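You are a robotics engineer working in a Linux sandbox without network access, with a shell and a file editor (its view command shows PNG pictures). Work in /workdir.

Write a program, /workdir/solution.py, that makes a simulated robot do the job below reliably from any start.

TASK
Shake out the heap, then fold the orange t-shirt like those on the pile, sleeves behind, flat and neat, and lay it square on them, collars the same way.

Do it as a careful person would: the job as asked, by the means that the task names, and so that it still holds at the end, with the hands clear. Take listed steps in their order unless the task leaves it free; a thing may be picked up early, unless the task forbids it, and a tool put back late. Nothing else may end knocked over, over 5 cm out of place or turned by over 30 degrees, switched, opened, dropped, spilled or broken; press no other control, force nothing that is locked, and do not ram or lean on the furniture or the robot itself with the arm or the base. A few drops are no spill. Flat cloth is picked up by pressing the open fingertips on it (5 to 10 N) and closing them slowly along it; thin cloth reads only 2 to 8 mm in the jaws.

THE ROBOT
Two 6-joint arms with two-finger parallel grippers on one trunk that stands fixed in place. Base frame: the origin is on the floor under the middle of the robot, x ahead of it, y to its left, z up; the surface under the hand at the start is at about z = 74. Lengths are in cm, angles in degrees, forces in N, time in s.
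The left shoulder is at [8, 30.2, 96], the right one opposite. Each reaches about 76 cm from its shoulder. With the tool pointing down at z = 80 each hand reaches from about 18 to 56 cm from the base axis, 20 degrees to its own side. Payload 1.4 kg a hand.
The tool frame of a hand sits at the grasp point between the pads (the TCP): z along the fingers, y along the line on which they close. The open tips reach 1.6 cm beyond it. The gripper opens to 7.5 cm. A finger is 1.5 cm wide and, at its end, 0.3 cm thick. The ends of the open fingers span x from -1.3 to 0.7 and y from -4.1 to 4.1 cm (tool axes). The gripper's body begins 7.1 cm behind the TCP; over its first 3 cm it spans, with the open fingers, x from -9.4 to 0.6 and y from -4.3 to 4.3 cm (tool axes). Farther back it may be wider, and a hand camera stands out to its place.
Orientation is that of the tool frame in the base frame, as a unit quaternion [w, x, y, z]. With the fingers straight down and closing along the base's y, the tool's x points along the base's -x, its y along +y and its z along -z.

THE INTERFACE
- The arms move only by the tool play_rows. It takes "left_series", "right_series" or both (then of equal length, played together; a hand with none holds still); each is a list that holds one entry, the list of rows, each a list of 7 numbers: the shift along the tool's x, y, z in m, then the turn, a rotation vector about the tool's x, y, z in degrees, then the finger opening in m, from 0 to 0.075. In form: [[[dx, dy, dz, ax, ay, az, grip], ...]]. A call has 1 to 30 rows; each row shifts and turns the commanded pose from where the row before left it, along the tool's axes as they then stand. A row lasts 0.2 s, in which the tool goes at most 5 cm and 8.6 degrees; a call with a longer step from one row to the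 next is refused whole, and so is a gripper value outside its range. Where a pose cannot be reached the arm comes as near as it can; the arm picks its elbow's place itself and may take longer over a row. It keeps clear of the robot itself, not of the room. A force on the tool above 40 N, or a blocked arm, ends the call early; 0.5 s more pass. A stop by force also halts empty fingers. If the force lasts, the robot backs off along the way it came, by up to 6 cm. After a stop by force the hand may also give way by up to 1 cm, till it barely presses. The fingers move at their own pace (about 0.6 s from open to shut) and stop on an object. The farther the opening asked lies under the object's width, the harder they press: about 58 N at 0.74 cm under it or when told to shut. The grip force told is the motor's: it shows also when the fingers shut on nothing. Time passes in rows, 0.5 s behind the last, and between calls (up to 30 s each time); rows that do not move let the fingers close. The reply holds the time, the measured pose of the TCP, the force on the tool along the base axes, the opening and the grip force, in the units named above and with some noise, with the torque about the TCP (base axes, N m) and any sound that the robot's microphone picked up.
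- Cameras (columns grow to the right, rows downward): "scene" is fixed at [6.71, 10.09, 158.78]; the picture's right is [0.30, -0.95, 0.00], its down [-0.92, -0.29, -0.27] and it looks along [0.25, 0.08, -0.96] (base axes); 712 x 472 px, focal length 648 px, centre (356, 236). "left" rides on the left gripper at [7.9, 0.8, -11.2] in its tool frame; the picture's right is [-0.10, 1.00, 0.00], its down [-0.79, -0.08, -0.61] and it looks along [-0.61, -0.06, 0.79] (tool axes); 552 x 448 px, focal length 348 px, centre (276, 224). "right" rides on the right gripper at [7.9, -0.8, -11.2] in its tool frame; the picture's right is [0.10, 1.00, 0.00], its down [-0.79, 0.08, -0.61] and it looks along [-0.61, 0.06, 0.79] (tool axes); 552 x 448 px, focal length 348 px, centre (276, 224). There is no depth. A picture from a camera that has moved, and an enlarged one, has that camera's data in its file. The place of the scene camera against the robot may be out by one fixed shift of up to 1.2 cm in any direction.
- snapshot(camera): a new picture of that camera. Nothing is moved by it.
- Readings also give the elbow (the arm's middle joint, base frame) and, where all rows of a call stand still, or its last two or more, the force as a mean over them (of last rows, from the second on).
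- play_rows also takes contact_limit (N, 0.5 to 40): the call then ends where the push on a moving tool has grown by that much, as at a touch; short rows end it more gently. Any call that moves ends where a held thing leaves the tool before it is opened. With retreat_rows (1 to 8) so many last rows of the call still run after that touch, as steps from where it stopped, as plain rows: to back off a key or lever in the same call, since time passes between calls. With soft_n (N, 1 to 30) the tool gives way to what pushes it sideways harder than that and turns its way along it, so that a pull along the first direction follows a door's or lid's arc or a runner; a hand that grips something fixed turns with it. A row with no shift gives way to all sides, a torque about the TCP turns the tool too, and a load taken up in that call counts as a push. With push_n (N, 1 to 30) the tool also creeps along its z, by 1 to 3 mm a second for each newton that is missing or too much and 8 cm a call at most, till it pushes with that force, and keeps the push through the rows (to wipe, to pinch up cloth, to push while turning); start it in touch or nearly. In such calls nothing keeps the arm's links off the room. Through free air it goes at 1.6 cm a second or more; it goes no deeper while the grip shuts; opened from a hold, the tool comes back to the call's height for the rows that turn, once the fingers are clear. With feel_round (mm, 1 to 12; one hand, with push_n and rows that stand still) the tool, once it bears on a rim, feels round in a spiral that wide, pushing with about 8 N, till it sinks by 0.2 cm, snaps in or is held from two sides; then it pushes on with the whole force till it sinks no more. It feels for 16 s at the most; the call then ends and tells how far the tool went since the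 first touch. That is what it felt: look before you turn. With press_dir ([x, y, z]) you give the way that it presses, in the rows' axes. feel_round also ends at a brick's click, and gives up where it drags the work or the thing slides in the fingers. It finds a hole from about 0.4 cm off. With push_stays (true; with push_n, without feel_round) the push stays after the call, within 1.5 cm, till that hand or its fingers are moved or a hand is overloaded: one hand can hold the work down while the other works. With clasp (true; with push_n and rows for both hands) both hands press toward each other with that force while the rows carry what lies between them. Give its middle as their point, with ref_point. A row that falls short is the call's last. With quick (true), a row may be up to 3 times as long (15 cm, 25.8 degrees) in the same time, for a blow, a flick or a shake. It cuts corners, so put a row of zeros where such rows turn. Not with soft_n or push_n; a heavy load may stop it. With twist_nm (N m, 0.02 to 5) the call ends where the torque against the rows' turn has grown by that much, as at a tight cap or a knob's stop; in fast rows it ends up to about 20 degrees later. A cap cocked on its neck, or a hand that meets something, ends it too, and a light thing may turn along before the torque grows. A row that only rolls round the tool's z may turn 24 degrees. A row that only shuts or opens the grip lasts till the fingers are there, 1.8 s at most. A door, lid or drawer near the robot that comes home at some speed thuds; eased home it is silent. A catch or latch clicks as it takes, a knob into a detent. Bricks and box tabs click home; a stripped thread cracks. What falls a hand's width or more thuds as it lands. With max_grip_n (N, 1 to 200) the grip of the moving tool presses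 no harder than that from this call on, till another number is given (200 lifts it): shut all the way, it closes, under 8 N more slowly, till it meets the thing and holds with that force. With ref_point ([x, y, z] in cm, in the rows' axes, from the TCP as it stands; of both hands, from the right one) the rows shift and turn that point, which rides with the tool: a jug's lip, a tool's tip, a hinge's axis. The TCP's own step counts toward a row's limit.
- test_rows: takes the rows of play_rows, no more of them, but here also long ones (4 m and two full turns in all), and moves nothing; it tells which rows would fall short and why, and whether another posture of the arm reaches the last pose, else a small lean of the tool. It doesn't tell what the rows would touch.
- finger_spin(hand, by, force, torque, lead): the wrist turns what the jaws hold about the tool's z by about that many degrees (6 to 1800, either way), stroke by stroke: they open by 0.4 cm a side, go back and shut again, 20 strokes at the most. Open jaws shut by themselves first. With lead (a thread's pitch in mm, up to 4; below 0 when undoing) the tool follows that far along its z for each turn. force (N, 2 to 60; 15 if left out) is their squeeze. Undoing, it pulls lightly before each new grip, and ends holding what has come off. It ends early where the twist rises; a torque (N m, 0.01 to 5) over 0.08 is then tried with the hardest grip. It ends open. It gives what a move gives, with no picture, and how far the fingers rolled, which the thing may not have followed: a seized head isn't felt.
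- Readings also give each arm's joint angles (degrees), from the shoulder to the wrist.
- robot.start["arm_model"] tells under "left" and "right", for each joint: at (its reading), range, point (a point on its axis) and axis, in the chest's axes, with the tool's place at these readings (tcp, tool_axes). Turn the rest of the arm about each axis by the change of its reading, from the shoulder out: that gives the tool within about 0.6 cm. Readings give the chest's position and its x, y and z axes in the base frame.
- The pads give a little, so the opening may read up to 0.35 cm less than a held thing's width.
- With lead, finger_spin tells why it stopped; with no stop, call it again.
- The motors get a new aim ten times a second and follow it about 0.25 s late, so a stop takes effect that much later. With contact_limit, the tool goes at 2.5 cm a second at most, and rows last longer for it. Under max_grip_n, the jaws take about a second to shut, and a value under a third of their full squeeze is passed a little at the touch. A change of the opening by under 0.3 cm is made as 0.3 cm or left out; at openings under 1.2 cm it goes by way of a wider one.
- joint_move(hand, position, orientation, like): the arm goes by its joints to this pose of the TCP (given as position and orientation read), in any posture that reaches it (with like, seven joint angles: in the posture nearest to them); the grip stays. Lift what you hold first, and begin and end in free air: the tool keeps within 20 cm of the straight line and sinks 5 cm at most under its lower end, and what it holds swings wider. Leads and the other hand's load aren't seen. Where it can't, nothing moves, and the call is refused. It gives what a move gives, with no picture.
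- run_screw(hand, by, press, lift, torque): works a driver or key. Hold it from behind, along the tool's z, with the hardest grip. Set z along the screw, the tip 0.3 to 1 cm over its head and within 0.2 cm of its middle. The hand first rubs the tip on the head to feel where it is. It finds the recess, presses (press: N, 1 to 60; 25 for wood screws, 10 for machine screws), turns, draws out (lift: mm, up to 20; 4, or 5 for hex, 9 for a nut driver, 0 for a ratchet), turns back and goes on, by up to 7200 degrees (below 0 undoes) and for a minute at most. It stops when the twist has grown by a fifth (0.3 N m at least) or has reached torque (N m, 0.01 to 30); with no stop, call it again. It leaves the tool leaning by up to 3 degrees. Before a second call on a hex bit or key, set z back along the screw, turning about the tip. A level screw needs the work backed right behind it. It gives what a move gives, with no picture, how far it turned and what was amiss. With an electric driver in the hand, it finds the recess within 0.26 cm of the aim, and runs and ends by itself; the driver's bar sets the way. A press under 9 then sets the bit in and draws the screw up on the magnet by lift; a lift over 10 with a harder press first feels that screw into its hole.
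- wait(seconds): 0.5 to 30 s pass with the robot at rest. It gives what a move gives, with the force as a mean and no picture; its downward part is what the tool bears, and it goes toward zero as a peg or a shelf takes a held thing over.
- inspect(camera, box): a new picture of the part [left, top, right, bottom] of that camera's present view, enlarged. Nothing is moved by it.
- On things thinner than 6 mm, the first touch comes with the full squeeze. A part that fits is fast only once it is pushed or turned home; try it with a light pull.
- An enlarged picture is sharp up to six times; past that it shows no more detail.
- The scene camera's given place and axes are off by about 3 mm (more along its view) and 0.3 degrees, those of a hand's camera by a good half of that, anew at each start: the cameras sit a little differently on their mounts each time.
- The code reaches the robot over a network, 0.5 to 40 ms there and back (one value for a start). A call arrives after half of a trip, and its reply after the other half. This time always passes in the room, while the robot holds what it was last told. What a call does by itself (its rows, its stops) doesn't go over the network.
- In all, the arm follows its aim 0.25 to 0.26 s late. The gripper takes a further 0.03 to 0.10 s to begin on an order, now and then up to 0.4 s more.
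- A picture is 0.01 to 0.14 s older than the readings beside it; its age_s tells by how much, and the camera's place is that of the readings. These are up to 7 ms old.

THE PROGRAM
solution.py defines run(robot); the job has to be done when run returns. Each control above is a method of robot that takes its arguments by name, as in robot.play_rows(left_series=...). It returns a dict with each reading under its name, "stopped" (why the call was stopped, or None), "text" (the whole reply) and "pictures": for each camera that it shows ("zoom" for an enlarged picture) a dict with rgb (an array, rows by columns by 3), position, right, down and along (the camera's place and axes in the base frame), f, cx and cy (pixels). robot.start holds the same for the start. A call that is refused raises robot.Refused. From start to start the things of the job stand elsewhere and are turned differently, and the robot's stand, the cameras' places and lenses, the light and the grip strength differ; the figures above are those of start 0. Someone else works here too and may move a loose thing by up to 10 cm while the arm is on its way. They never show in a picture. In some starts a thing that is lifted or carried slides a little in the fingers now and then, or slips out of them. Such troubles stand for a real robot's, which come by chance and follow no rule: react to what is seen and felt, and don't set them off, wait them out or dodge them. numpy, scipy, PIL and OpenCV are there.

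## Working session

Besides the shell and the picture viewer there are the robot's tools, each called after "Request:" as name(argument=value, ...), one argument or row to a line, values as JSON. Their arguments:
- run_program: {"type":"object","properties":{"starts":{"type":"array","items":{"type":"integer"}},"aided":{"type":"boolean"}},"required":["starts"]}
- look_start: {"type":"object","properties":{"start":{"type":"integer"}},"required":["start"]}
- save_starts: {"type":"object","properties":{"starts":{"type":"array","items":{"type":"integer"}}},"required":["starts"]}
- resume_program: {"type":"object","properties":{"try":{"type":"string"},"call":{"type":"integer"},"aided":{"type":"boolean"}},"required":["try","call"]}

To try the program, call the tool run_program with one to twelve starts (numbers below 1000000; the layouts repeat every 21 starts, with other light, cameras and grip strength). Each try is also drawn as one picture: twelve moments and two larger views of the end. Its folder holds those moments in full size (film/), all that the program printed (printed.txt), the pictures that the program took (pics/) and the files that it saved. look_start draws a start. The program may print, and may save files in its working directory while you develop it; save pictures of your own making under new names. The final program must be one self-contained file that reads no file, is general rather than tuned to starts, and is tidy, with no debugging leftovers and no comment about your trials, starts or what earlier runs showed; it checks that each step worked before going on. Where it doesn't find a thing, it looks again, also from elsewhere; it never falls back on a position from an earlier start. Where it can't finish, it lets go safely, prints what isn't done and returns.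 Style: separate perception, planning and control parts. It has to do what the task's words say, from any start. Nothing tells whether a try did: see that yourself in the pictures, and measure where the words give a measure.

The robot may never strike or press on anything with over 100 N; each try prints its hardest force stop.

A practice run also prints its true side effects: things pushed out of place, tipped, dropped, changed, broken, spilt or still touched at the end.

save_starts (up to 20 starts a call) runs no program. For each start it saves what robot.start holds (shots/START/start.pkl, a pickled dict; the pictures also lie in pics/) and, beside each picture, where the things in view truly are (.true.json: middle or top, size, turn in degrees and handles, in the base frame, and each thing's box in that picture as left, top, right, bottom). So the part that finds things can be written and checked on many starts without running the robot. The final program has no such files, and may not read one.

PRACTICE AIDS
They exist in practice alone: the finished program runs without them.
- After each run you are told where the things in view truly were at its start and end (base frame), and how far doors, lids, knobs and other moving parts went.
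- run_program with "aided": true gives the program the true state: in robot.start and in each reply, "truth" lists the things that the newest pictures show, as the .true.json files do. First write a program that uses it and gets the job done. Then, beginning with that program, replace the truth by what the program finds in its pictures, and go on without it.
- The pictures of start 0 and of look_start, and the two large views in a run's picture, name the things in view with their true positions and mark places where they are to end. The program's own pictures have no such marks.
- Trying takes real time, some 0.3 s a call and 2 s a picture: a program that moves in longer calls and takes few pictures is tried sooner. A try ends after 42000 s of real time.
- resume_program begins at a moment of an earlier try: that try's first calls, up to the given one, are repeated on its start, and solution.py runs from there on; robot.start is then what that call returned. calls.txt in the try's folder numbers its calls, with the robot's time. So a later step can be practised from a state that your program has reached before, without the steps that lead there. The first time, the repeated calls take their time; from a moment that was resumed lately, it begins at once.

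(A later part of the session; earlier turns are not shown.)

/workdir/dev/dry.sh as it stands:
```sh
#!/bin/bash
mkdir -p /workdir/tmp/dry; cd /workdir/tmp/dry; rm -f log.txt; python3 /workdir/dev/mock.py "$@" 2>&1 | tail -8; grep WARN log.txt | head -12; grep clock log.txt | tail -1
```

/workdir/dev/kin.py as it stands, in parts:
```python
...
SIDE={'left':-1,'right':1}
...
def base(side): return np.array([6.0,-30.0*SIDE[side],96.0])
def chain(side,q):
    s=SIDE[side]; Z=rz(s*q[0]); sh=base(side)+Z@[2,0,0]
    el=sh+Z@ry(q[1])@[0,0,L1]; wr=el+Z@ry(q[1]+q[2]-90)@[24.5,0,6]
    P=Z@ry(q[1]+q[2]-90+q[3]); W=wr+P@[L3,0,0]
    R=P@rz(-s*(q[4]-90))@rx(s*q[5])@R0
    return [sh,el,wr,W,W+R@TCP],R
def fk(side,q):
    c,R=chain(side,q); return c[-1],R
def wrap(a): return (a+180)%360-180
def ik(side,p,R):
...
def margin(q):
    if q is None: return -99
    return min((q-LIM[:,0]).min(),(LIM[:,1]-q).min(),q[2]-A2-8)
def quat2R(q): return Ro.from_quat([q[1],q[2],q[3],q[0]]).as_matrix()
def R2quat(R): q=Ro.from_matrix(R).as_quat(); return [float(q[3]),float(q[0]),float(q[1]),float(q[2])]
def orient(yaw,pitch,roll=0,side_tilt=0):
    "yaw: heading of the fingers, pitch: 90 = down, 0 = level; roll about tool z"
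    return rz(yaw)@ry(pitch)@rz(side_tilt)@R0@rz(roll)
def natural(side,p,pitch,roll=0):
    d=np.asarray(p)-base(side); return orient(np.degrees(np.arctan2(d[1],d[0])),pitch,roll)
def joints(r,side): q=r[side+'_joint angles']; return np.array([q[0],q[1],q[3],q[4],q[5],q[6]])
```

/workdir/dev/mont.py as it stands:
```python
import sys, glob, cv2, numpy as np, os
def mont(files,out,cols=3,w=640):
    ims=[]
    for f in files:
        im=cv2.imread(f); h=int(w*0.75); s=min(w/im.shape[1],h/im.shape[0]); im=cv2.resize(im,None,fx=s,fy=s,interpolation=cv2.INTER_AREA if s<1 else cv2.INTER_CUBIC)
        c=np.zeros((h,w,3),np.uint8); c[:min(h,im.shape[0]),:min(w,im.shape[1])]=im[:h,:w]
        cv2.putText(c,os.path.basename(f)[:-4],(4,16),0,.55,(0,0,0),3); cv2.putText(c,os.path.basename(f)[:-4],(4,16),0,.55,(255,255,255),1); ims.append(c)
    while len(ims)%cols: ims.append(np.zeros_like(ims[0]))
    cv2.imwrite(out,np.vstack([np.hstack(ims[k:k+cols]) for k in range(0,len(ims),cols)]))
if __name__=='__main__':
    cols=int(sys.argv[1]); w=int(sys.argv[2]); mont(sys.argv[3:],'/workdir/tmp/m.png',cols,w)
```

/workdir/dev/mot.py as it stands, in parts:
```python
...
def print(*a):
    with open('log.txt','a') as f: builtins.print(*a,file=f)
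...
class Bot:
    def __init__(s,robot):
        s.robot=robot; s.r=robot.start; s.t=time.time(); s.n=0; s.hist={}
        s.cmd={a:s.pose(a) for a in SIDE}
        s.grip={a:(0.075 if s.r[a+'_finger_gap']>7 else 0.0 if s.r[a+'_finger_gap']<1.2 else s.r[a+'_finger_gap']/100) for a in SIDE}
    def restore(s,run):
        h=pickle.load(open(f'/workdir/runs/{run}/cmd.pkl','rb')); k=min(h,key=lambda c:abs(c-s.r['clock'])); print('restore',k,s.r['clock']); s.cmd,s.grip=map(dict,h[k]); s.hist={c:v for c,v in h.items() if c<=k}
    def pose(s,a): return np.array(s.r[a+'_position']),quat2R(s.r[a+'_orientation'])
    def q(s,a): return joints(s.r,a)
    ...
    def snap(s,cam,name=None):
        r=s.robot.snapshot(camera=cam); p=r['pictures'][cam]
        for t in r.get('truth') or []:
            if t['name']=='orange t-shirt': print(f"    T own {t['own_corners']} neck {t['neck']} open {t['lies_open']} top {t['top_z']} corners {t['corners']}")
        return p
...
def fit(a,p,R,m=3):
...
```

View /workdir/tmp/m.png

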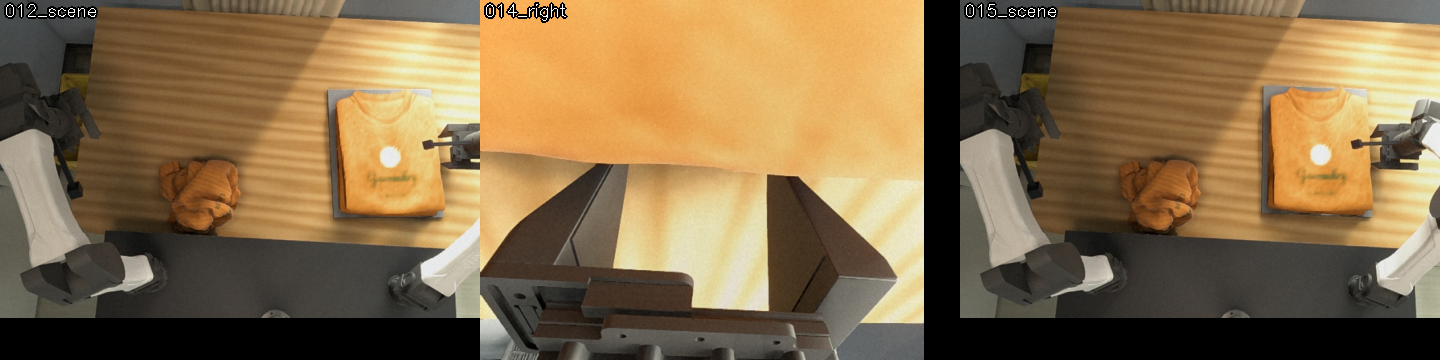

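```bash
cd /workdir
cat > dev/ctl.py <<'E'
import time, pickle, builtins, numpy as np, cv2
from kin import *
np.set_printoptions(suppress=True)
def log(*a):
    with open('log.txt','a') as f: builtins.print(*a,file=f)
L,Rr='left','right'; TABLE=74.0; OPEN=0.075
def V(*a): return np.array(a,float)
def angle(A,B): return np.degrees(np.arccos(np.clip((np.trace(A.T@B)-1)/2,-1,1)))
HULL=np.array([[7.9,0,-11.2,3.2],[0,3.8,1.0,1.0],[0,-3.8,1.0,1.0],[-1,3.8,-7,1.8],[-1,-3.8,-7,1.8],[-8,3.5,-8,1.8],[-8,-3.5,-8,1.8],[-4.4,0,-14,3.8]])
def body_gap(side,p,R,q=None):
    "clearance of the hand from the robot's plate and own base"
    P=p+HULL[:,:3]@R.T; r=HULL[:,3]
    d=np.maximum(np.abs(P-[0,0,80.5])-[16.5,45,2.5],0); gap=np.linalg.norm(d,axis=1)-r
    b=base(side); d=P-b; d[:,2]=np.maximum(d[:,2]-2,0); gap=np.minimum(gap,np.linalg.norm(d,axis=1)-r-6.5)
    if q is not None:
        c,_=chain(side,q); e=c[1]-c[0]; t=np.clip((P-c[0])@e/(e@e),0,1)
        gap=np.minimum(gap,np.linalg.norm(P-c[0]-t[:,None]*e,axis=1)-r-4.5)
    return gap.min()
def table_gap(p,R):
    P=p+HULL[:,:3]@R.T; g=P[:,2]-HULL[:,3]-TABLE; return min(g[0]+.8,g[3:].min())
def ok(side,p,R,m=3):
    q=ik(side,p,R)
    return margin(q)>m and body_gap(side,p,R,q)>0.3 and table_gap(p,R)>0.3
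def heading(side,p): d=np.asarray(p)-base(side); return np.degrees(np.arctan2(d[1],d[0]))
def pitched(side,p,want,roll=0,m=3):
    for d in range(0,150,2):
        for pt in (want-d,want+d):
            R=natural(side,p,pt,roll)
            if ok(side,p,R,m): return R
    raise RuntimeError(f'unreachable {side} {p}')
def pinch_frames(side,p,axis,slack=90):
    "feasible tool frames at p whose closing line is level and near to axis (deg); best first"
    out=[]
    for d in range(-slack,slack+1,10):
        for flip in (90,-90):
            yaw=axis+d+flip
            if abs(wrap(yaw-heading(side,p)))>115: continue
            for pt in (90,85,95,80,100,75,105,70,65,60,55,50,46):
                R=orient(yaw,pt)
                if ok(side,p,R,5) and ok(side,p+[0,0,5],R,2):
                    out.append((abs(d)+.5*abs(pt-90)+.1*abs(wrap(yaw-heading(side,p))),R)); break
    return [R for c,R in sorted(out,key=lambda t:t[0])]
class Arms:
    def __init__(s,robot):
        s.robot=robot; s.r=robot.start; s.t=time.time(); s.hist={}
        s.cmd={a:s.pose(a) for a in SIDE}; s.grip={a:OPEN for a in SIDE}
    def restore(s,run):
        h=pickle.load(open(f'/workdir/runs/{run}/cmd.pkl','rb')); k=min(h,key=lambda c:abs(c-s.r['clock'])); log('restore',k,s.r['clock']); s.cmd,s.grip=map(dict,h[k]); s.hist={c:v for c,v in h.items() if c<=k}
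    def pose(s,a): return np.array(s.r[a+'_position']),quat2R(s.r[a+'_orientation'])
    def gap(s,a): return s.r[a+'_finger_gap']
    def note(s,tag,sides=SIDE):
        r=s.r; out=f"[{tag}] real {time.time()-s.t:.0f} clock {r['clock']}"
        for a in sides:
            p,R=s.pose(a); out+=f" | {a[0]} {np.round(p,1)} e{np.round(p-s.cmd[a][0],1)} {angle(R,s.cmd[a][1]):.0f}d F{r[a+'_wrist_force']} gap {s.gap(a)}"
        for l in r['text'].split('\n'):
            if l and not (l.startswith(('left_','right_','chest','clock')) or 'joints allow' in l): out+='\n    ! '+l
        for t in r.get('truth') or []:
            if t['name']=='orange t-shirt': out+=f"\n    T {t['own_corners']} neck {t['neck']} open {t['lies_open']}"
        log(out); s.t=time.time()
    def save(s): s.hist[s.r['clock']]=(dict(s.cmd),dict(s.grip)); pickle.dump(s.hist,open('cmd.pkl','wb'))
    def play(s,paths,tag='',**kw):
        n=max(len(v) for v in paths.values())
        paths={a:v+[v[-1]]*(n-len(v)) for a,v in paths.items()}
        for k in range(0,n,30):
            args={}
            for a,v in paths.items():
                p0,R0_=s.cmd[a]; rows=[]
                for p,R,g in v[k:k+30]:
                    if not ok(a,p,R,0) and p[2]>75: log('WARN reach',tag,a,np.round(p,1),round(margin(ik(a,p,R)),1),round(body_gap(a,p,R,ik(a,p,R)),1))
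                    rows.append([*(R0_.T@(p-p0)/100),*np.degrees(Ro.from_matrix(R0_.T@R).as_rotvec()),g]); p0,R0_=p,R; s.grip[a]=g
                s.cmd[a]=(p0,R0_); args[a+'_series']=[[[float(x) for x in row] for row in rows]]
            s.r=s.robot.play_rows(**args,**kw); s.note(tag,paths)
            lost=s.r['stopped'] or any(np.linalg.norm(s.pose(a)[0]-s.cmd[a][0])>5 and 'out of reach' in s.r['text'] for a in paths)
            if lost or 'push_n' in kw:
                for a in paths: s.cmd[a]=s.pose(a)
            s.save()
            if lost: return False
        return True
    def start(s,a,frm): return frm[-1] if frm else (*s.cmd[a],s.grip[a])
    def line(s,a,p,R=None,g=None,v=4.5,w=8,frm=None,n=None):
        p0,R0_,g0=s.start(a,frm); p=np.array(p,float); R=R0_ if R is None else R; g=g0 if g is None else g
        rv=Ro.from_matrix(R0_.T@R).as_rotvec()
        n=n or max(1,int(np.ceil(max(np.linalg.norm(p-p0)/v,np.degrees(np.linalg.norm(rv))/w))))
        return (frm or [])+[(p0+(p-p0)*k/n,R0_@Ro.from_rotvec(rv*k/n).as_matrix(),g) for k in range(1,n+1)]
    def jline(s,a,p,R,g=None,v=4.5,w=8,frm=None):
        p0,R0_,g0=s.start(a,frm); g=g0 if g is None else g
        q0=ik(a,p0,R0_); q1=ik(a,p,R)
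        if q0 is None: q0=joints(s.r,a)
        n=1
        while True:
            ps=[(p0,R0_)]+[fk(a,q0+(q1-q0)*k/n) for k in range(1,n+1)]
            if all(np.linalg.norm(A[0]-B[0])<=v and angle(A[1],B[1])<=w for A,B in zip(ps,ps[1:])) or n>80: break
            n+=1
        return (frm or [])+[(p,R,g) for p,R in ps[1:]]
    def hold(s,a,g=None,n=1,frm=None):
        p,R,g0=s.start(a,frm); return (frm or [])+[(p+[0,0,.02*(k%2*2-1)],R,g0 if g is None else g) for k in range(n)]
    def snap(s,cam):
        r=s.robot.snapshot(camera=cam); s.truth=r.get('truth')
        return r['pictures'][cam]
    def pinch(s,targets,opening=0.05,force=7,height=0.6):
        "targets: side -> (xy, R)"
        tip={a:V(xy[0],xy[1],TABLE+height)-R@[0,0,1.6] for a,(xy,R) in targets.items()}
        s.play({a:s.line(a,tip[a]+[0,0,3],targets[a][1],g=opening,frm=s.jline(a,tip[a]+[0,0,8],targets[a][1],g=opening)) for a in targets},'hover')
        s.play({a:s.line(a,s.cmd[a][0]+(tip[a]+[0,0,.3]-s.pose(a)[0])*[.8,.8,1]) for a in targets},'near')
        kw={}
        if len(targets)==1: kw['press_dir']=[float(x) for x in s.cmd[next(iter(targets))][1].T@[0,0,-1]]
        paths={}
        for a in targets:
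            paths[a]=s.hold(a,opening,3)
            for g in np.linspace(opening,0,6)[1:]: paths[a]=s.hold(a,float(g),1,frm=paths[a])
            paths[a]=s.hold(a,0.0,2,frm=paths[a])
        s.play(paths,'pinch',push_n=force,**kw)
E
cat > dev/mock.py <<'E'
import sys, pickle, json, glob, runpy, numpy as np
sys.path.insert(0,'/workdir/dev')
from kin import *
import ctl
class Refused(Exception): pass
class Mock:
    Refused=Refused
    def __init__(s,i):
        s.start=pickle.load(open(f'/workdir/shots/{i}/start.pkl','rb'))
        s.truth=json.load(open(f'/workdir/shots/{i}/pics/000_scene.true.json'))['things']; s.start['truth']=s.truth; s.clock=0
        init=ctl.Arms.__init__
        def hook(arms,robot): init(arms,robot); s.arms=arms
        ctl.Arms.__init__=hook
    def reply(s):
        r=dict(s.start); r['pictures']={}; r['text']=''; r['clock']=round(s.clock,1)
        for a,(p,R) in s.arms.cmd.items():
            q=ik(a,p,R); r[a+'_position']=list(p); r[a+'_orientation']=R2quat(R); r[a+'_finger_gap']=max(s.arms.grip[a]*100,0.6)
            if q is not None: r[a+'_joint angles']=[q[0],q[1],0,*q[2:]]
        return r
    def play_rows(s,left_series=None,right_series=None,quick=False,**kw):
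        for a,ser in (('left',left_series),('right',right_series)):
            if ser is None: continue
            rows=ser[0]; assert 1<=len(rows)<=30; k=3 if quick else 1
            for i,row in enumerate(rows):
                if np.linalg.norm(row[:3])>.05*k+1e-9 or np.linalg.norm(row[3:6])>8.6*k or not 0<=row[6]<=.075: raise Refused(f'{a} {i} {row}')
        s.clock+=.2*len(rows)+.5
        return s.reply()
    def joint_move(s,**kw): s.clock+=2; return s.reply()
    def wait(s,seconds): s.clock+=seconds; return s.reply()
    def snapshot(s,camera): return {'pictures':{camera:s.start['pictures'][camera]},'truth':s.truth}
    def inspect(s,camera,box): return {'pictures':{'zoom':s.start['pictures'][camera]},'truth':s.truth}
if __name__=='__main__':
    runpy.run_path('/workdir/solution.py')['run'](Mock(int(sys.argv[1])))
E
cat > solution.py <<'E'
import sys; sys.path.insert(0,'/workdir/dev')
from ctl import *
import mot
def run(robot):
    b=Arms(robot)
    pl=V(50,32,140); pr=V(50,-10,140)
    b.cmd={L:(pl,mot.fit(L,pl,natural(L,pl,-10))),Rr:(pr,mot.fit(Rr,pr,natural(Rr,pr,-12)))}; b.grip={L:0,Rr:0}
    def both(pts,half=22.5,yc=14):
        return {a:[(V(x,yc+s*half,z),pitched(a,V(x,yc+s*half,z),pt),0.0) for x,z,pt in pts] for a,s in ((L,1),(Rr,-1))}
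    t=both([(27,147,-20)])
    b.play({a:b.hold(a,n=3,frm=b.jline(a,*t[a][0][:2],v=2.5)) for a in t},'back')
    b.play(both([(40,147,-20),(53,146,-20),(58,143,-20),(60,138,-12),(62,125,5),(60,112,22),(54,102,40),(48,94,55)]),'fling',quick=True)
    t=both([(26,78,90)])
    b.play({a:b.line(a,*t[a][0][:2],v=3) for a in t},'drag')
    path={}
    for a,p in ((L,V(30,55,112)),(Rr,V(35,-40,112))):
        path[a]=b.line(a,b.cmd[a][0]+[0,0,10],frm=b.hold(a,0.04,2))
        path[a]=b.jline(a,p,pitched(a,p,60),frm=path[a],g=.075)
    b.play(path,'release')
    b.snap('scene')
    for a,views in ((L,[((30,28,110),72,0),((45,22,110),62,0),((50,25,100),70,0),((36,10,105),80,0),((40,35,120),45,100),((40,35,120),45,-100),((30,55,112),60,0)]),
                    (Rr,[((35,-10,110),68,0),((42,0,108),64,0),((30,-32,110),72,0),((25,-32,102),90,0),((40,-25,120),45,100),((40,-25,120),45,-100)])):
        for p,pt,roll in views:
            p=V(*p); b.play({a:b.jline(a,p,pitched(a,p,pt,roll))},'view'); b.snap(a)
            if p[2]<106: b.snap('scene')
E
dev/dry.sh 13
```

```text
[view] real 0 clock 44.1 | r [ 40. -25. 120.] e[0. 0. 0.] 0d F[-0.1, 0.0, 0.4] gap 7.5
```

Request:
resume_program(
  try="007_start13",
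  call=18,
  aided=true,
)

```text
start 13: the program ran to its end; ended at 74 s after 34 calls; force stops 0; side effects: none; picture: runs/010_start13/film.png
truly, at the start (base frame, cm): orange t-shirt middle [31.6, 22.6, 78.6], its own corners (two of the hem, then the upper outer ends) [[21.8, 26.9, 74.2], [25.0, 25.0, 74.1], [22.0, 18.7, 77.0], [22.1, 20.0, 74.4]], the middle of its top edge [37.4, 20.5, 81.9], 12% lying open; folded orange t-shirt middle [43.3, -32.0, 77.9], turned -79.0 degrees; folded orange t-shirt middle [42.6, -31.5, 76.0], turned -82.0 degrees; shirt board middle [43.1, -31.8, 74.5], turned -81.0 degrees
truly, at the end (base frame, cm): orange t-shirt middle [58.0, 15.2, 75.0], its own corners (two of the hem, then the upper outer ends) [[26.1, 37.1, 75.3], [26.7, -9.3, 74.2], [74.5, -8.9, 74.1], [75.0, 39.8, 74.1]], the middle of its top edge [58.4, 14.4, 74.2], 65% lying open; folded orange t-shirt middle [43.3, -32.0, 77.9], turned -79.0 degrees; folded orange t-shirt middle [42.6, -31.5, 76.0], turned -82.0 degrees; shirt board middle [43.1, -31.8, 74.5], turned -81.0 degrees
```

```bash
cd /workdir; cut -c1-190 runs/010_start13/log.txt | head -12; python3 dev/mont.py 4 470 $(ls runs/010_start13/pics/*.png | tail -17 | head -16)
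```

```text
[back] real 23 clock 32.1 | l [ 27.1  35.7 147. ] e[ 0.1 -0.8  0. ] 2d F[-0.4, -0.1, -0.7] gap 0.17 | r [ 27.4  -8.2 146.7] e[ 0.4  0.3 -0.2] 1d F[1.0, 1.4, 3.7] gap 0.19
    T [[25.8, 35.6, 148.1], [29.8, -6.0, 145.3], [24.2, -4.7, 95.6], [22.9, 35.8, 94.2]] neck [25.8, 14.8, 83.5] open 0.1
[fling] real 19 clock 34.3 | l [48.8 36.2 93.8] e[ 0.8 -0.3 -0.2] 1d F[3.1, -1.1, -1.4] gap 0.17 | r [47.8 -7.4 93. ] e[-0.2  1.  -1. ] 2d F[4.1, 3.1, -1.1] gap 0.19
    T [[48.4, 36.2, 93.3], [48.9, -7.6, 90.0], [75.0, -8.8, 74.1], [75.1, 39.5, 74.1]] neck [59.1, 14.2, 74.2] open 0.42
[drag] real 23 clock 36.8 | l [26.2 36.1 78.2] e[ 0.1 -0.4  0.2] 1d F[1.2, -3.1, 2.9] gap 0.17 | r [26.6 -8.  78.5] e[0.6 0.5 0.5] 2d F[0.2, 1.2, 2.5] gap 0.19
    T [[25.5, 36.1, 77.3], [27.3, -9.1, 76.0], [74.5, -8.9, 74.1], [75.0, 39.8, 74.1]] neck [58.4, 14.4, 74.2] open 0.64
[release] real 19 clock 40.9 | l [ 29.9  55.  111.9] e[-0.1  0.  -0.1] 1d F[-1.6, -3.2, -3.3] gap 7.49 | r [ 35.3 -40.1 111.7] e[ 0.3 -0.1 -0.3] 1d F[-0.6, 1.0, -3.3] gap 7.49
    T [[26.1, 37.1, 75.3], [26.7, -9.3, 74.2], [74.5, -8.9, 74.1], [75.0, 39.8, 74.1]] neck [58.4, 14.4, 74.2] open 0.65
[view] real 2 clock 43.1 | l [ 30.7  28.  110.1] e[0.7 0.  0.1] 1d F[2.8, 1.1, 3.1] gap 7.49
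    T [[26.1, 37.1, 75.3], [26.7, -9.3, 74.2], [74.5, -8.9, 74.1], [75.0, 39.8, 74.1]] neck [58.4, 14.4, 74.2] open 0.65
[view] real 1 clock 44.4 | l [ 44.4  22.5 109.5] e[-0.6  0.5 -0.5] 1d F[-4.3, 2.0, -4.3] gap 7.49
    T [[26.1, 37.1, 75.3], [26.7, -9.3, 74.2], [74.5, -8.9, 74.1], [75.0, 39.8, 74.1]] neck [58.4, 14.4, 74.2] open 0.65
```

View /workdir/tmp/m.png

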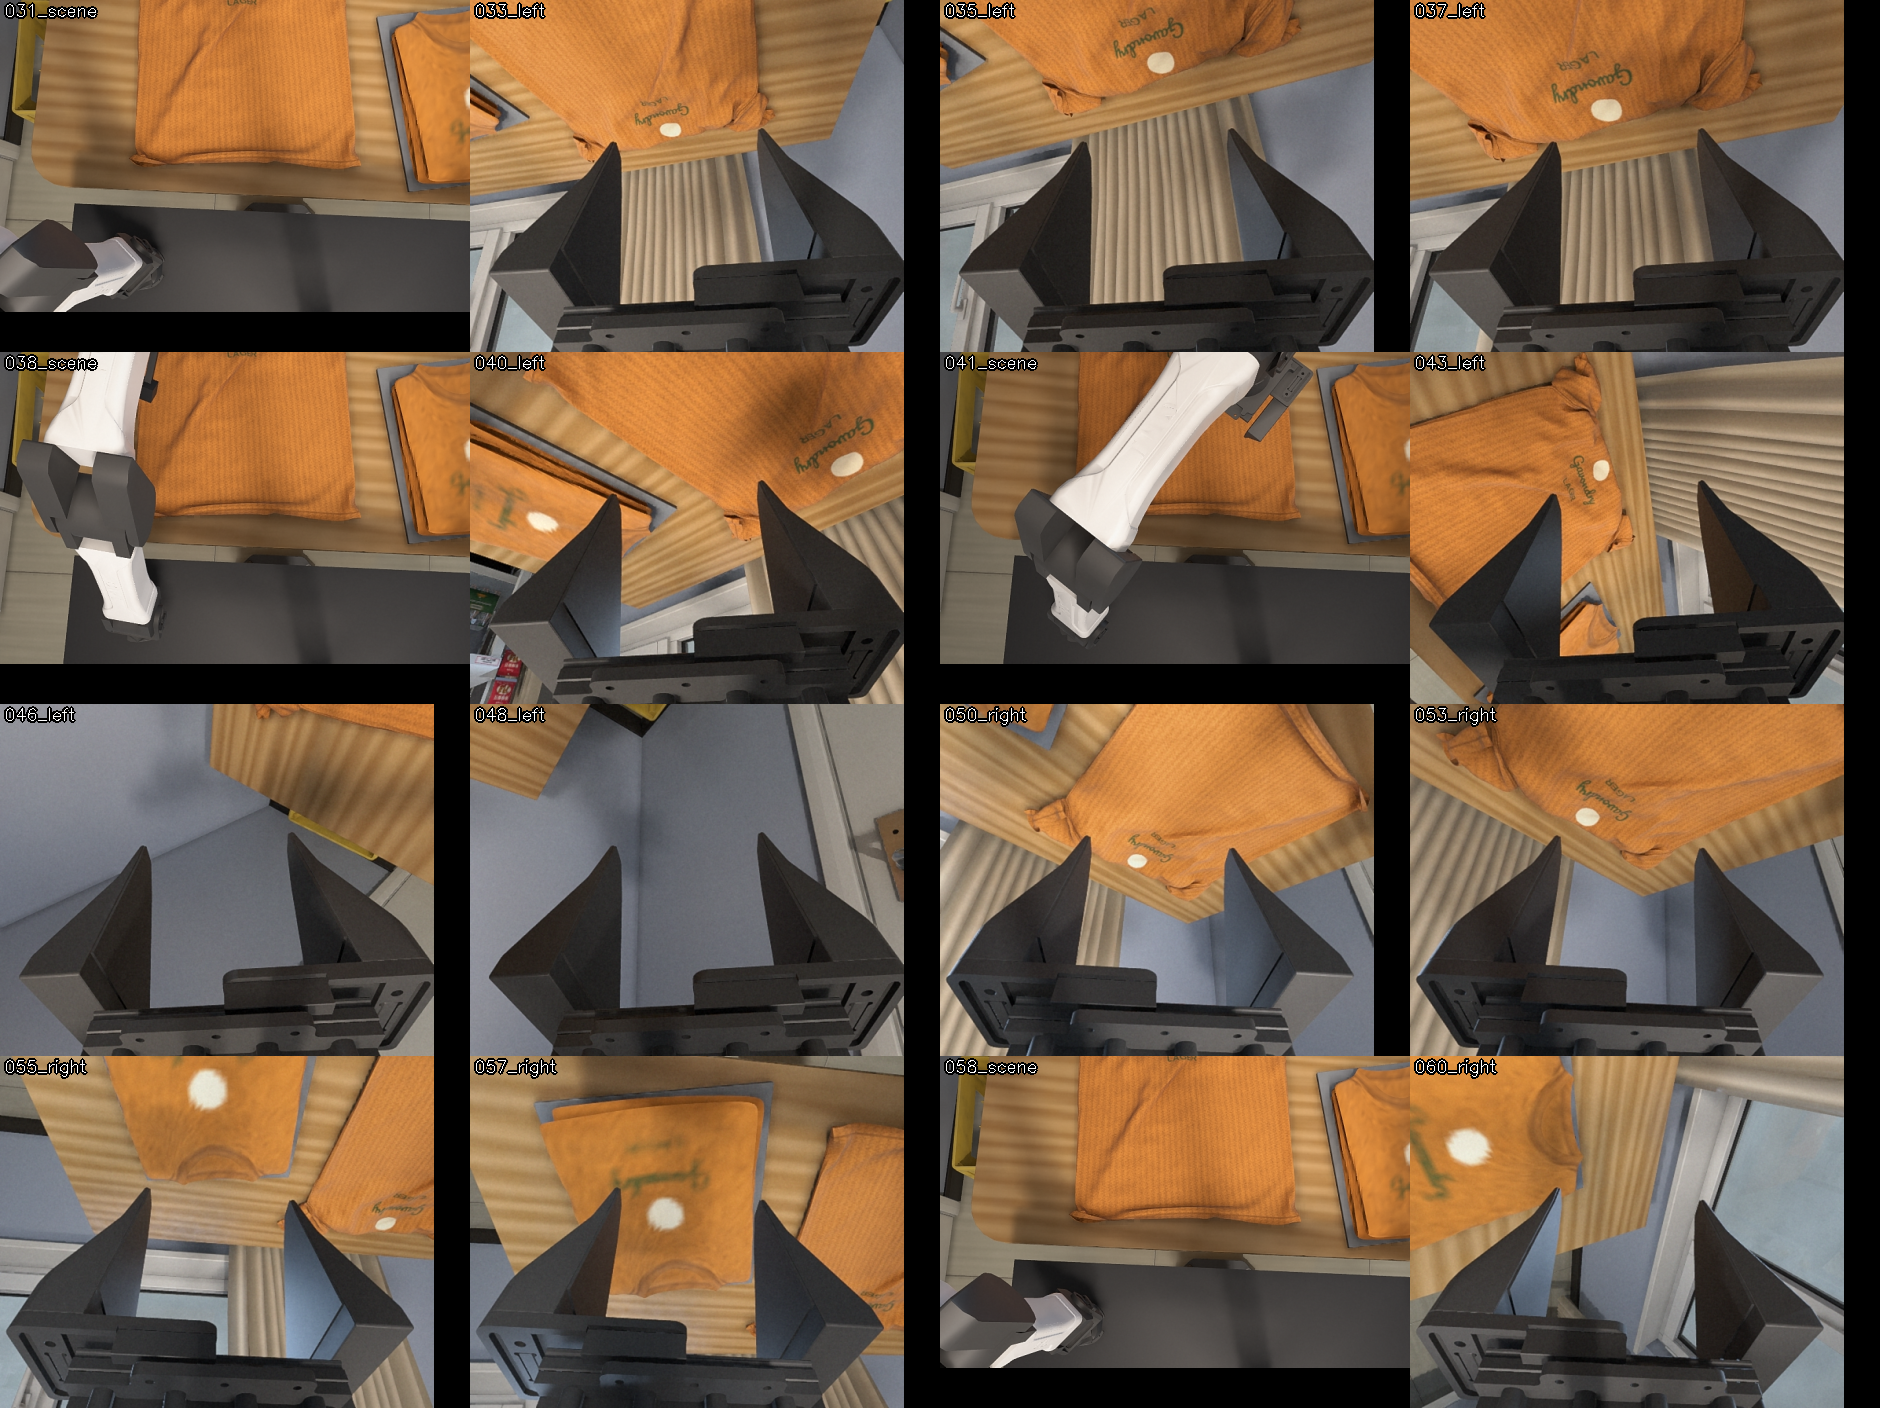

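```bash
cd /workdir && cat dev/kin.py && cat dev/ctl.py
```

```text
import numpy as np
from scipy.spatial.transform import Rotation as Ro

SIDE={'left':-1,'right':1}
LIM=np.array([[-148,173],[-88,118],[2,175],[-88,88],[2,178],[-118,118]],float)
R0=np.array([[0,0,1],[0,1,0],[-1,0,0]],float)
L1=26.4; L2=np.hypot(24.5,6.0); A2=np.degrees(np.arctan2(6.0,24.5)); L3=7.4
TCP=np.array([4.4,0,16.63])
def rx(a): a=np.radians(a); c,s=np.cos(a),np.sin(a); return np.array([[1,0,0],[0,c,-s],[0,s,c]])
def ry(a): a=np.radians(a); c,s=np.cos(a),np.sin(a); return np.array([[c,0,s],[0,1,0],[-s,0,c]])
def rz(a): a=np.radians(a); c,s=np.cos(a),np.sin(a); return np.array([[c,-s,0],[s,c,0],[0,0,1]])
def base(side): return np.array([6.0,-30.0*SIDE[side],96.0])
def chain(side,q):
    s=SIDE[side]; Z=rz(s*q[0]); sh=base(side)+Z@[2,0,0]
    el=sh+Z@ry(q[1])@[0,0,L1]; wr=el+Z@ry(q[1]+q[2]-90)@[24.5,0,6]
    P=Z@ry(q[1]+q[2]-90+q[3]); W=wr+P@[L3,0,0]
    R=P@rz(-s*(q[4]-90))@rx(s*q[5])@R0
    return [sh,el,wr,W,W+R@TCP],R
def fk(side,q):
    c,R=chain(side,q); return c[-1],R
def wrap(a): return (a+180)%360-180
def ik(side,p,R):
    s=SIDE[side]; W=np.asarray(p)-R@TCP-base(side)
    yaw=np.degrees(np.arctan2(W[1],W[0])); M=rz(-yaw)@R@R0.T
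    z=M[:,0]; phi=np.degrees(np.arctan2(-z[2],z[0])); side_tilt=np.degrees(np.arcsin(np.clip(z[1],-1,1)))
    N=rz(-side_tilt)@ry(-phi)@M; roll=np.degrees(np.arctan2(N[2,1],N[1,1]))
    r=np.hypot(W[0],W[1])-2-L3*np.cos(np.radians(phi)); h=W[2]+L3*np.sin(np.radians(phi))
    d=np.hypot(r,h)
    if d>=L1+L2 or d<3: return None
    a=np.degrees(np.arccos(np.clip((L1*L1+d*d-L2*L2)/(2*L1*d),-1,1)))
    b=np.degrees(np.arccos(np.clip((L1*L1+L2*L2-d*d)/(2*L1*L2),-1,1)))
    q2=np.degrees(np.arctan2(r,h))-a; q3=180-b+A2
    return np.array([s*yaw,q2,q3,wrap(phi-(q2+q3-90)),90-s*side_tilt,s*roll])
def margin(q):
    if q is None: return -99
    return min((q-LIM[:,0]).min(),(LIM[:,1]-q).min(),q[2]-A2-8)
def quat2R(q): return Ro.from_quat([q[1],q[2],q[3],q[0]]).as_matrix()
def R2quat(R): q=Ro.from_matrix(R).as_quat(); return [float(q[3]),float(q[0]),float(q[1]),float(q[2])]
def orient(yaw,pitch,roll=0,side_tilt=0):
    "yaw: heading of the fingers, pitch: 90 = down, 0 = level; roll about tool z"
    return rz(yaw)@ry(pitch)@rz(side_tilt)@R0@rz(roll)
def natural(side,p,pitch,roll=0):
    d=np.asarray(p)-base(side); return orient(np.degrees(np.arctan2(d[1],d[0])),pitch,roll)
def joints(r,side): q=r[side+'_joint angles']; return np.array([q[0],q[1],q[3],q[4],q[5],q[6]])
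import time, pickle, builtins, numpy as np, cv2
from kin import *
np.set_printoptions(suppress=True)
def log(*a):
    with open('log.txt','a') as f: builtins.print(*a,file=f)
L,Rr='left','right'; TABLE=74.0; OPEN=0.075
def V(*a): return np.array(a,float)
def angle(A,B): return np.degrees(np.arccos(np.clip((np.trace(A.T@B)-1)/2,-1,1)))
HULL=np.array([[7.9,0,-11.2,3.2],[0,3.8,1.0,1.0],[0,-3.8,1.0,1.0],[-1,3.8,-7,1.8],[-1,-3.8,-7,1.8],[-8,3.5,-8,1.8],[-8,-3.5,-8,1.8],[-4.4,0,-14,3.8]])
def body_gap(side,p,R,q=None):
    "clearance of the hand from the robot's plate and own base"
    P=p+HULL[:,:3]@R.T; r=HULL[:,3]
    d=np.maximum(np.abs(P-[0,0,80.5])-[16.5,45,2.5],0); gap=np.linalg.norm(d,axis=1)-r
    b=base(side); d=P-b; d[:,2]=np.maximum(d[:,2]-2,0); gap=np.minimum(gap,np.linalg.norm(d,axis=1)-r-6.5)
    if q is not None:
        c,_=chain(side,q); e=c[1]-c[0]; t=np.clip((P-c[0])@e/(e@e),0,1)
        gap=np.minimum(gap,np.linalg.norm(P-c[0]-t[:,None]*e,axis=1)-r-4.5)
    return gap.min()
def table_gap(p,R):
    P=p+HULL[:,:3]@R.T; g=P[:,2]-HULL[:,3]-TABLE; return min(g[0]+.8,g[3:].min())
def ok(side,p,R,m=3):
    q=ik(side,p,R)
    return margin(q)>m and body_gap(side,p,R,q)>0.3 and table_gap(p,R)>0.3
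def heading(side,p): d=np.asarray(p)-base(side); return np.degrees(np.arctan2(d[1],d[0]))
def pitched(side,p,want,roll=0,m=3):
    for d in range(0,150,2):
        for pt in (want-d,want+d):
            R=natural(side,p,pt,roll)
            if ok(side,p,R,m): return R
    raise RuntimeError(f'unreachable {side} {p}')
def pinch_frames(side,p,axis,slack=90):
    "feasible tool frames at p whose closing line is level and near to axis (deg); best first"
    out=[]
    for d in range(-slack,slack+1,10):
        for flip in (90,-90):
            yaw=axis+d+flip
            if abs(wrap(yaw-heading(side,p)))>115: continue
            for pt in (90,85,95,80,100,75,105,70,65,60,55,50,46):
                R=orient(yaw,pt)
                if ok(side,p,R,5) and ok(side,p+[0,0,5],R,2):
                    out.append((abs(d)+.5*abs(pt-90)+.1*abs(wrap(yaw-heading(side,p))),R)); break
    return [R for c,R in sorted(out,key=lambda t:t[0])]
class Arms:
    def __init__(s,robot):
        s.robot=robot; s.r=robot.start; s.t=time.time(); s.hist={}
        s.cmd={a:s.pose(a) for a in SIDE}; s.grip={a:OPEN for a in SIDE}
    def restore(s,run):
        h=pickle.load(open(f'/workdir/runs/{run}/cmd.pkl','rb')); k=min(h,key=lambda c:abs(c-s.r['clock'])); log('restore',k,s.r['clock']); s.cmd,s.grip=map(dict,h[k]); s.hist={c:v for c,v in h.items() if c<=k}
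    def pose(s,a): return np.array(s.r[a+'_position']),quat2R(s.r[a+'_orientation'])
    def gap(s,a): return s.r[a+'_finger_gap']
    def note(s,tag,sides=SIDE):
        r=s.r; out=f"[{tag}] real {time.time()-s.t:.0f} clock {r['clock']}"
        for a in sides:
            p,R=s.pose(a); out+=f" | {a[0]} {np.round(p,1)} e{np.round(p-s.cmd[a][0],1)} {angle(R,s.cmd[a][1]):.0f}d F{r[a+'_wrist_force']} gap {s.gap(a)}"
        for l in r['text'].split('\n'):
            if l and not (l.startswith(('left_','right_','chest','clock')) or 'joints allow' in l): out+='\n    ! '+l
        for t in r.get('truth') or []:
            if t['name']=='orange t-shirt': out+=f"\n    T {t['own_corners']} neck {t['neck']} open {t['lies_open']}"
        log(out); s.t=time.time()
    def save(s): s.hist[s.r['clock']]=(dict(s.cmd),dict(s.grip)); pickle.dump(s.hist,open('cmd.pkl','wb'))
    def play(s,paths,tag='',**kw):
        n=max(len(v) for v in paths.values())
        paths={a:v+[v[-1]]*(n-len(v)) for a,v in paths.items()}
        for k in range(0,n,30):
            args={}
            for a,v in paths.items():
                p0,R0_=s.cmd[a]; rows=[]
                for p,R,g in v[k:k+30]:
                    if not ok(a,p,R,0) and p[2]>75: log('WARN reach',tag,a,np.round(p,1),round(margin(ik(a,p,R)),1),round(body_gap(a,p,R,ik(a,p,R)),1))
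                    rows.append([*(R0_.T@(p-p0)/100),*np.degrees(Ro.from_matrix(R0_.T@R).as_rotvec()),g]); p0,R0_=p,R; s.grip[a]=g
                s.cmd[a]=(p0,R0_); args[a+'_series']=[[[float(x) for x in row] for row in rows]]
            s.r=s.robot.play_rows(**args,**kw); s.note(tag,paths)
            lost=s.r['stopped'] or any(np.linalg.norm(s.pose(a)[0]-s.cmd[a][0])>5 and 'out of reach' in s.r['text'] for a in paths)
            if lost or 'push_n' in kw:
                for a in paths: s.cmd[a]=s.pose(a)
            s.save()
            if lost: return False
        return True
    def start(s,a,frm): return frm[-1] if frm else (*s.cmd[a],s.grip[a])
    def line(s,a,p,R=None,g=None,v=4.5,w=8,frm=None,n=None):
        p0,R0_,g0=s.start(a,frm); p=np.array(p,float); R=R0_ if R is None else R; g=g0 if g is None else g
        rv=Ro.from_matrix(R0_.T@R).as_rotvec()
        n=n or max(1,int(np.ceil(max(np.linalg.norm(p-p0)/v,np.degrees(np.linalg.norm(rv))/w))))
        return (frm or [])+[(p0+(p-p0)*k/n,R0_@Ro.from_rotvec(rv*k/n).as_matrix(),g) for k in range(1,n+1)]
    def jline(s,a,p,R,g=None,v=4.5,w=8,frm=None):
        p0,R0_,g0=s.start(a,frm); g=g0 if g is None else g
        q0=ik(a,p0,R0_); q1=ik(a,p,R)
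        if q0 is None: q0=joints(s.r,a)
        n=1
        while True:
            ps=[(p0,R0_)]+[fk(a,q0+(q1-q0)*k/n) for k in range(1,n+1)]
            if all(np.linalg.norm(A[0]-B[0])<=v and angle(A[1],B[1])<=w for A,B in zip(ps,ps[1:])) or n>80: break
            n+=1
        return (frm or [])+[(p,R,g) for p,R in ps[1:]]
    def hold(s,a,g=None,n=1,frm=None):
        p,R,g0=s.start(a,frm); return (frm or [])+[(p+[0,0,.02*(k%2*2-1)],R,g0 if g is None else g) for k in range(n)]
    def snap(s,cam):
        r=s.robot.snapshot(camera=cam); s.truth=r.get('truth')
        return r['pictures'][cam]
    def pinch(s,targets,opening=0.05,force=7,height=0.6):
        "targets: side -> (xy, R)"
        tip={a:V(xy[0],xy[1],TABLE+height)-R@[0,0,1.6] for a,(xy,R) in targets.items()}
        s.play({a:s.line(a,tip[a]+[0,0,3],targets[a][1],g=opening,frm=s.jline(a,tip[a]+[0,0,8],targets[a][1],g=opening)) for a in targets},'hover')
        s.play({a:s.line(a,s.cmd[a][0]+(tip[a]+[0,0,.3]-s.pose(a)[0])*[.8,.8,1]) for a in targets},'near')
        kw={}
        if len(targets)==1: kw['press_dir']=[float(x) for x in s.cmd[next(iter(targets))][1].T@[0,0,-1]]
        paths={}
        for a in targets:
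            paths[a]=s.hold(a,opening,3)
            for g in np.linspace(opening,0,6)[1:]: paths[a]=s.hold(a,float(g),1,frm=paths[a])
            paths[a]=s.hold(a,0.0,2,frm=paths[a])
        s.play(paths,'pinch',push_n=force,**kw)
```

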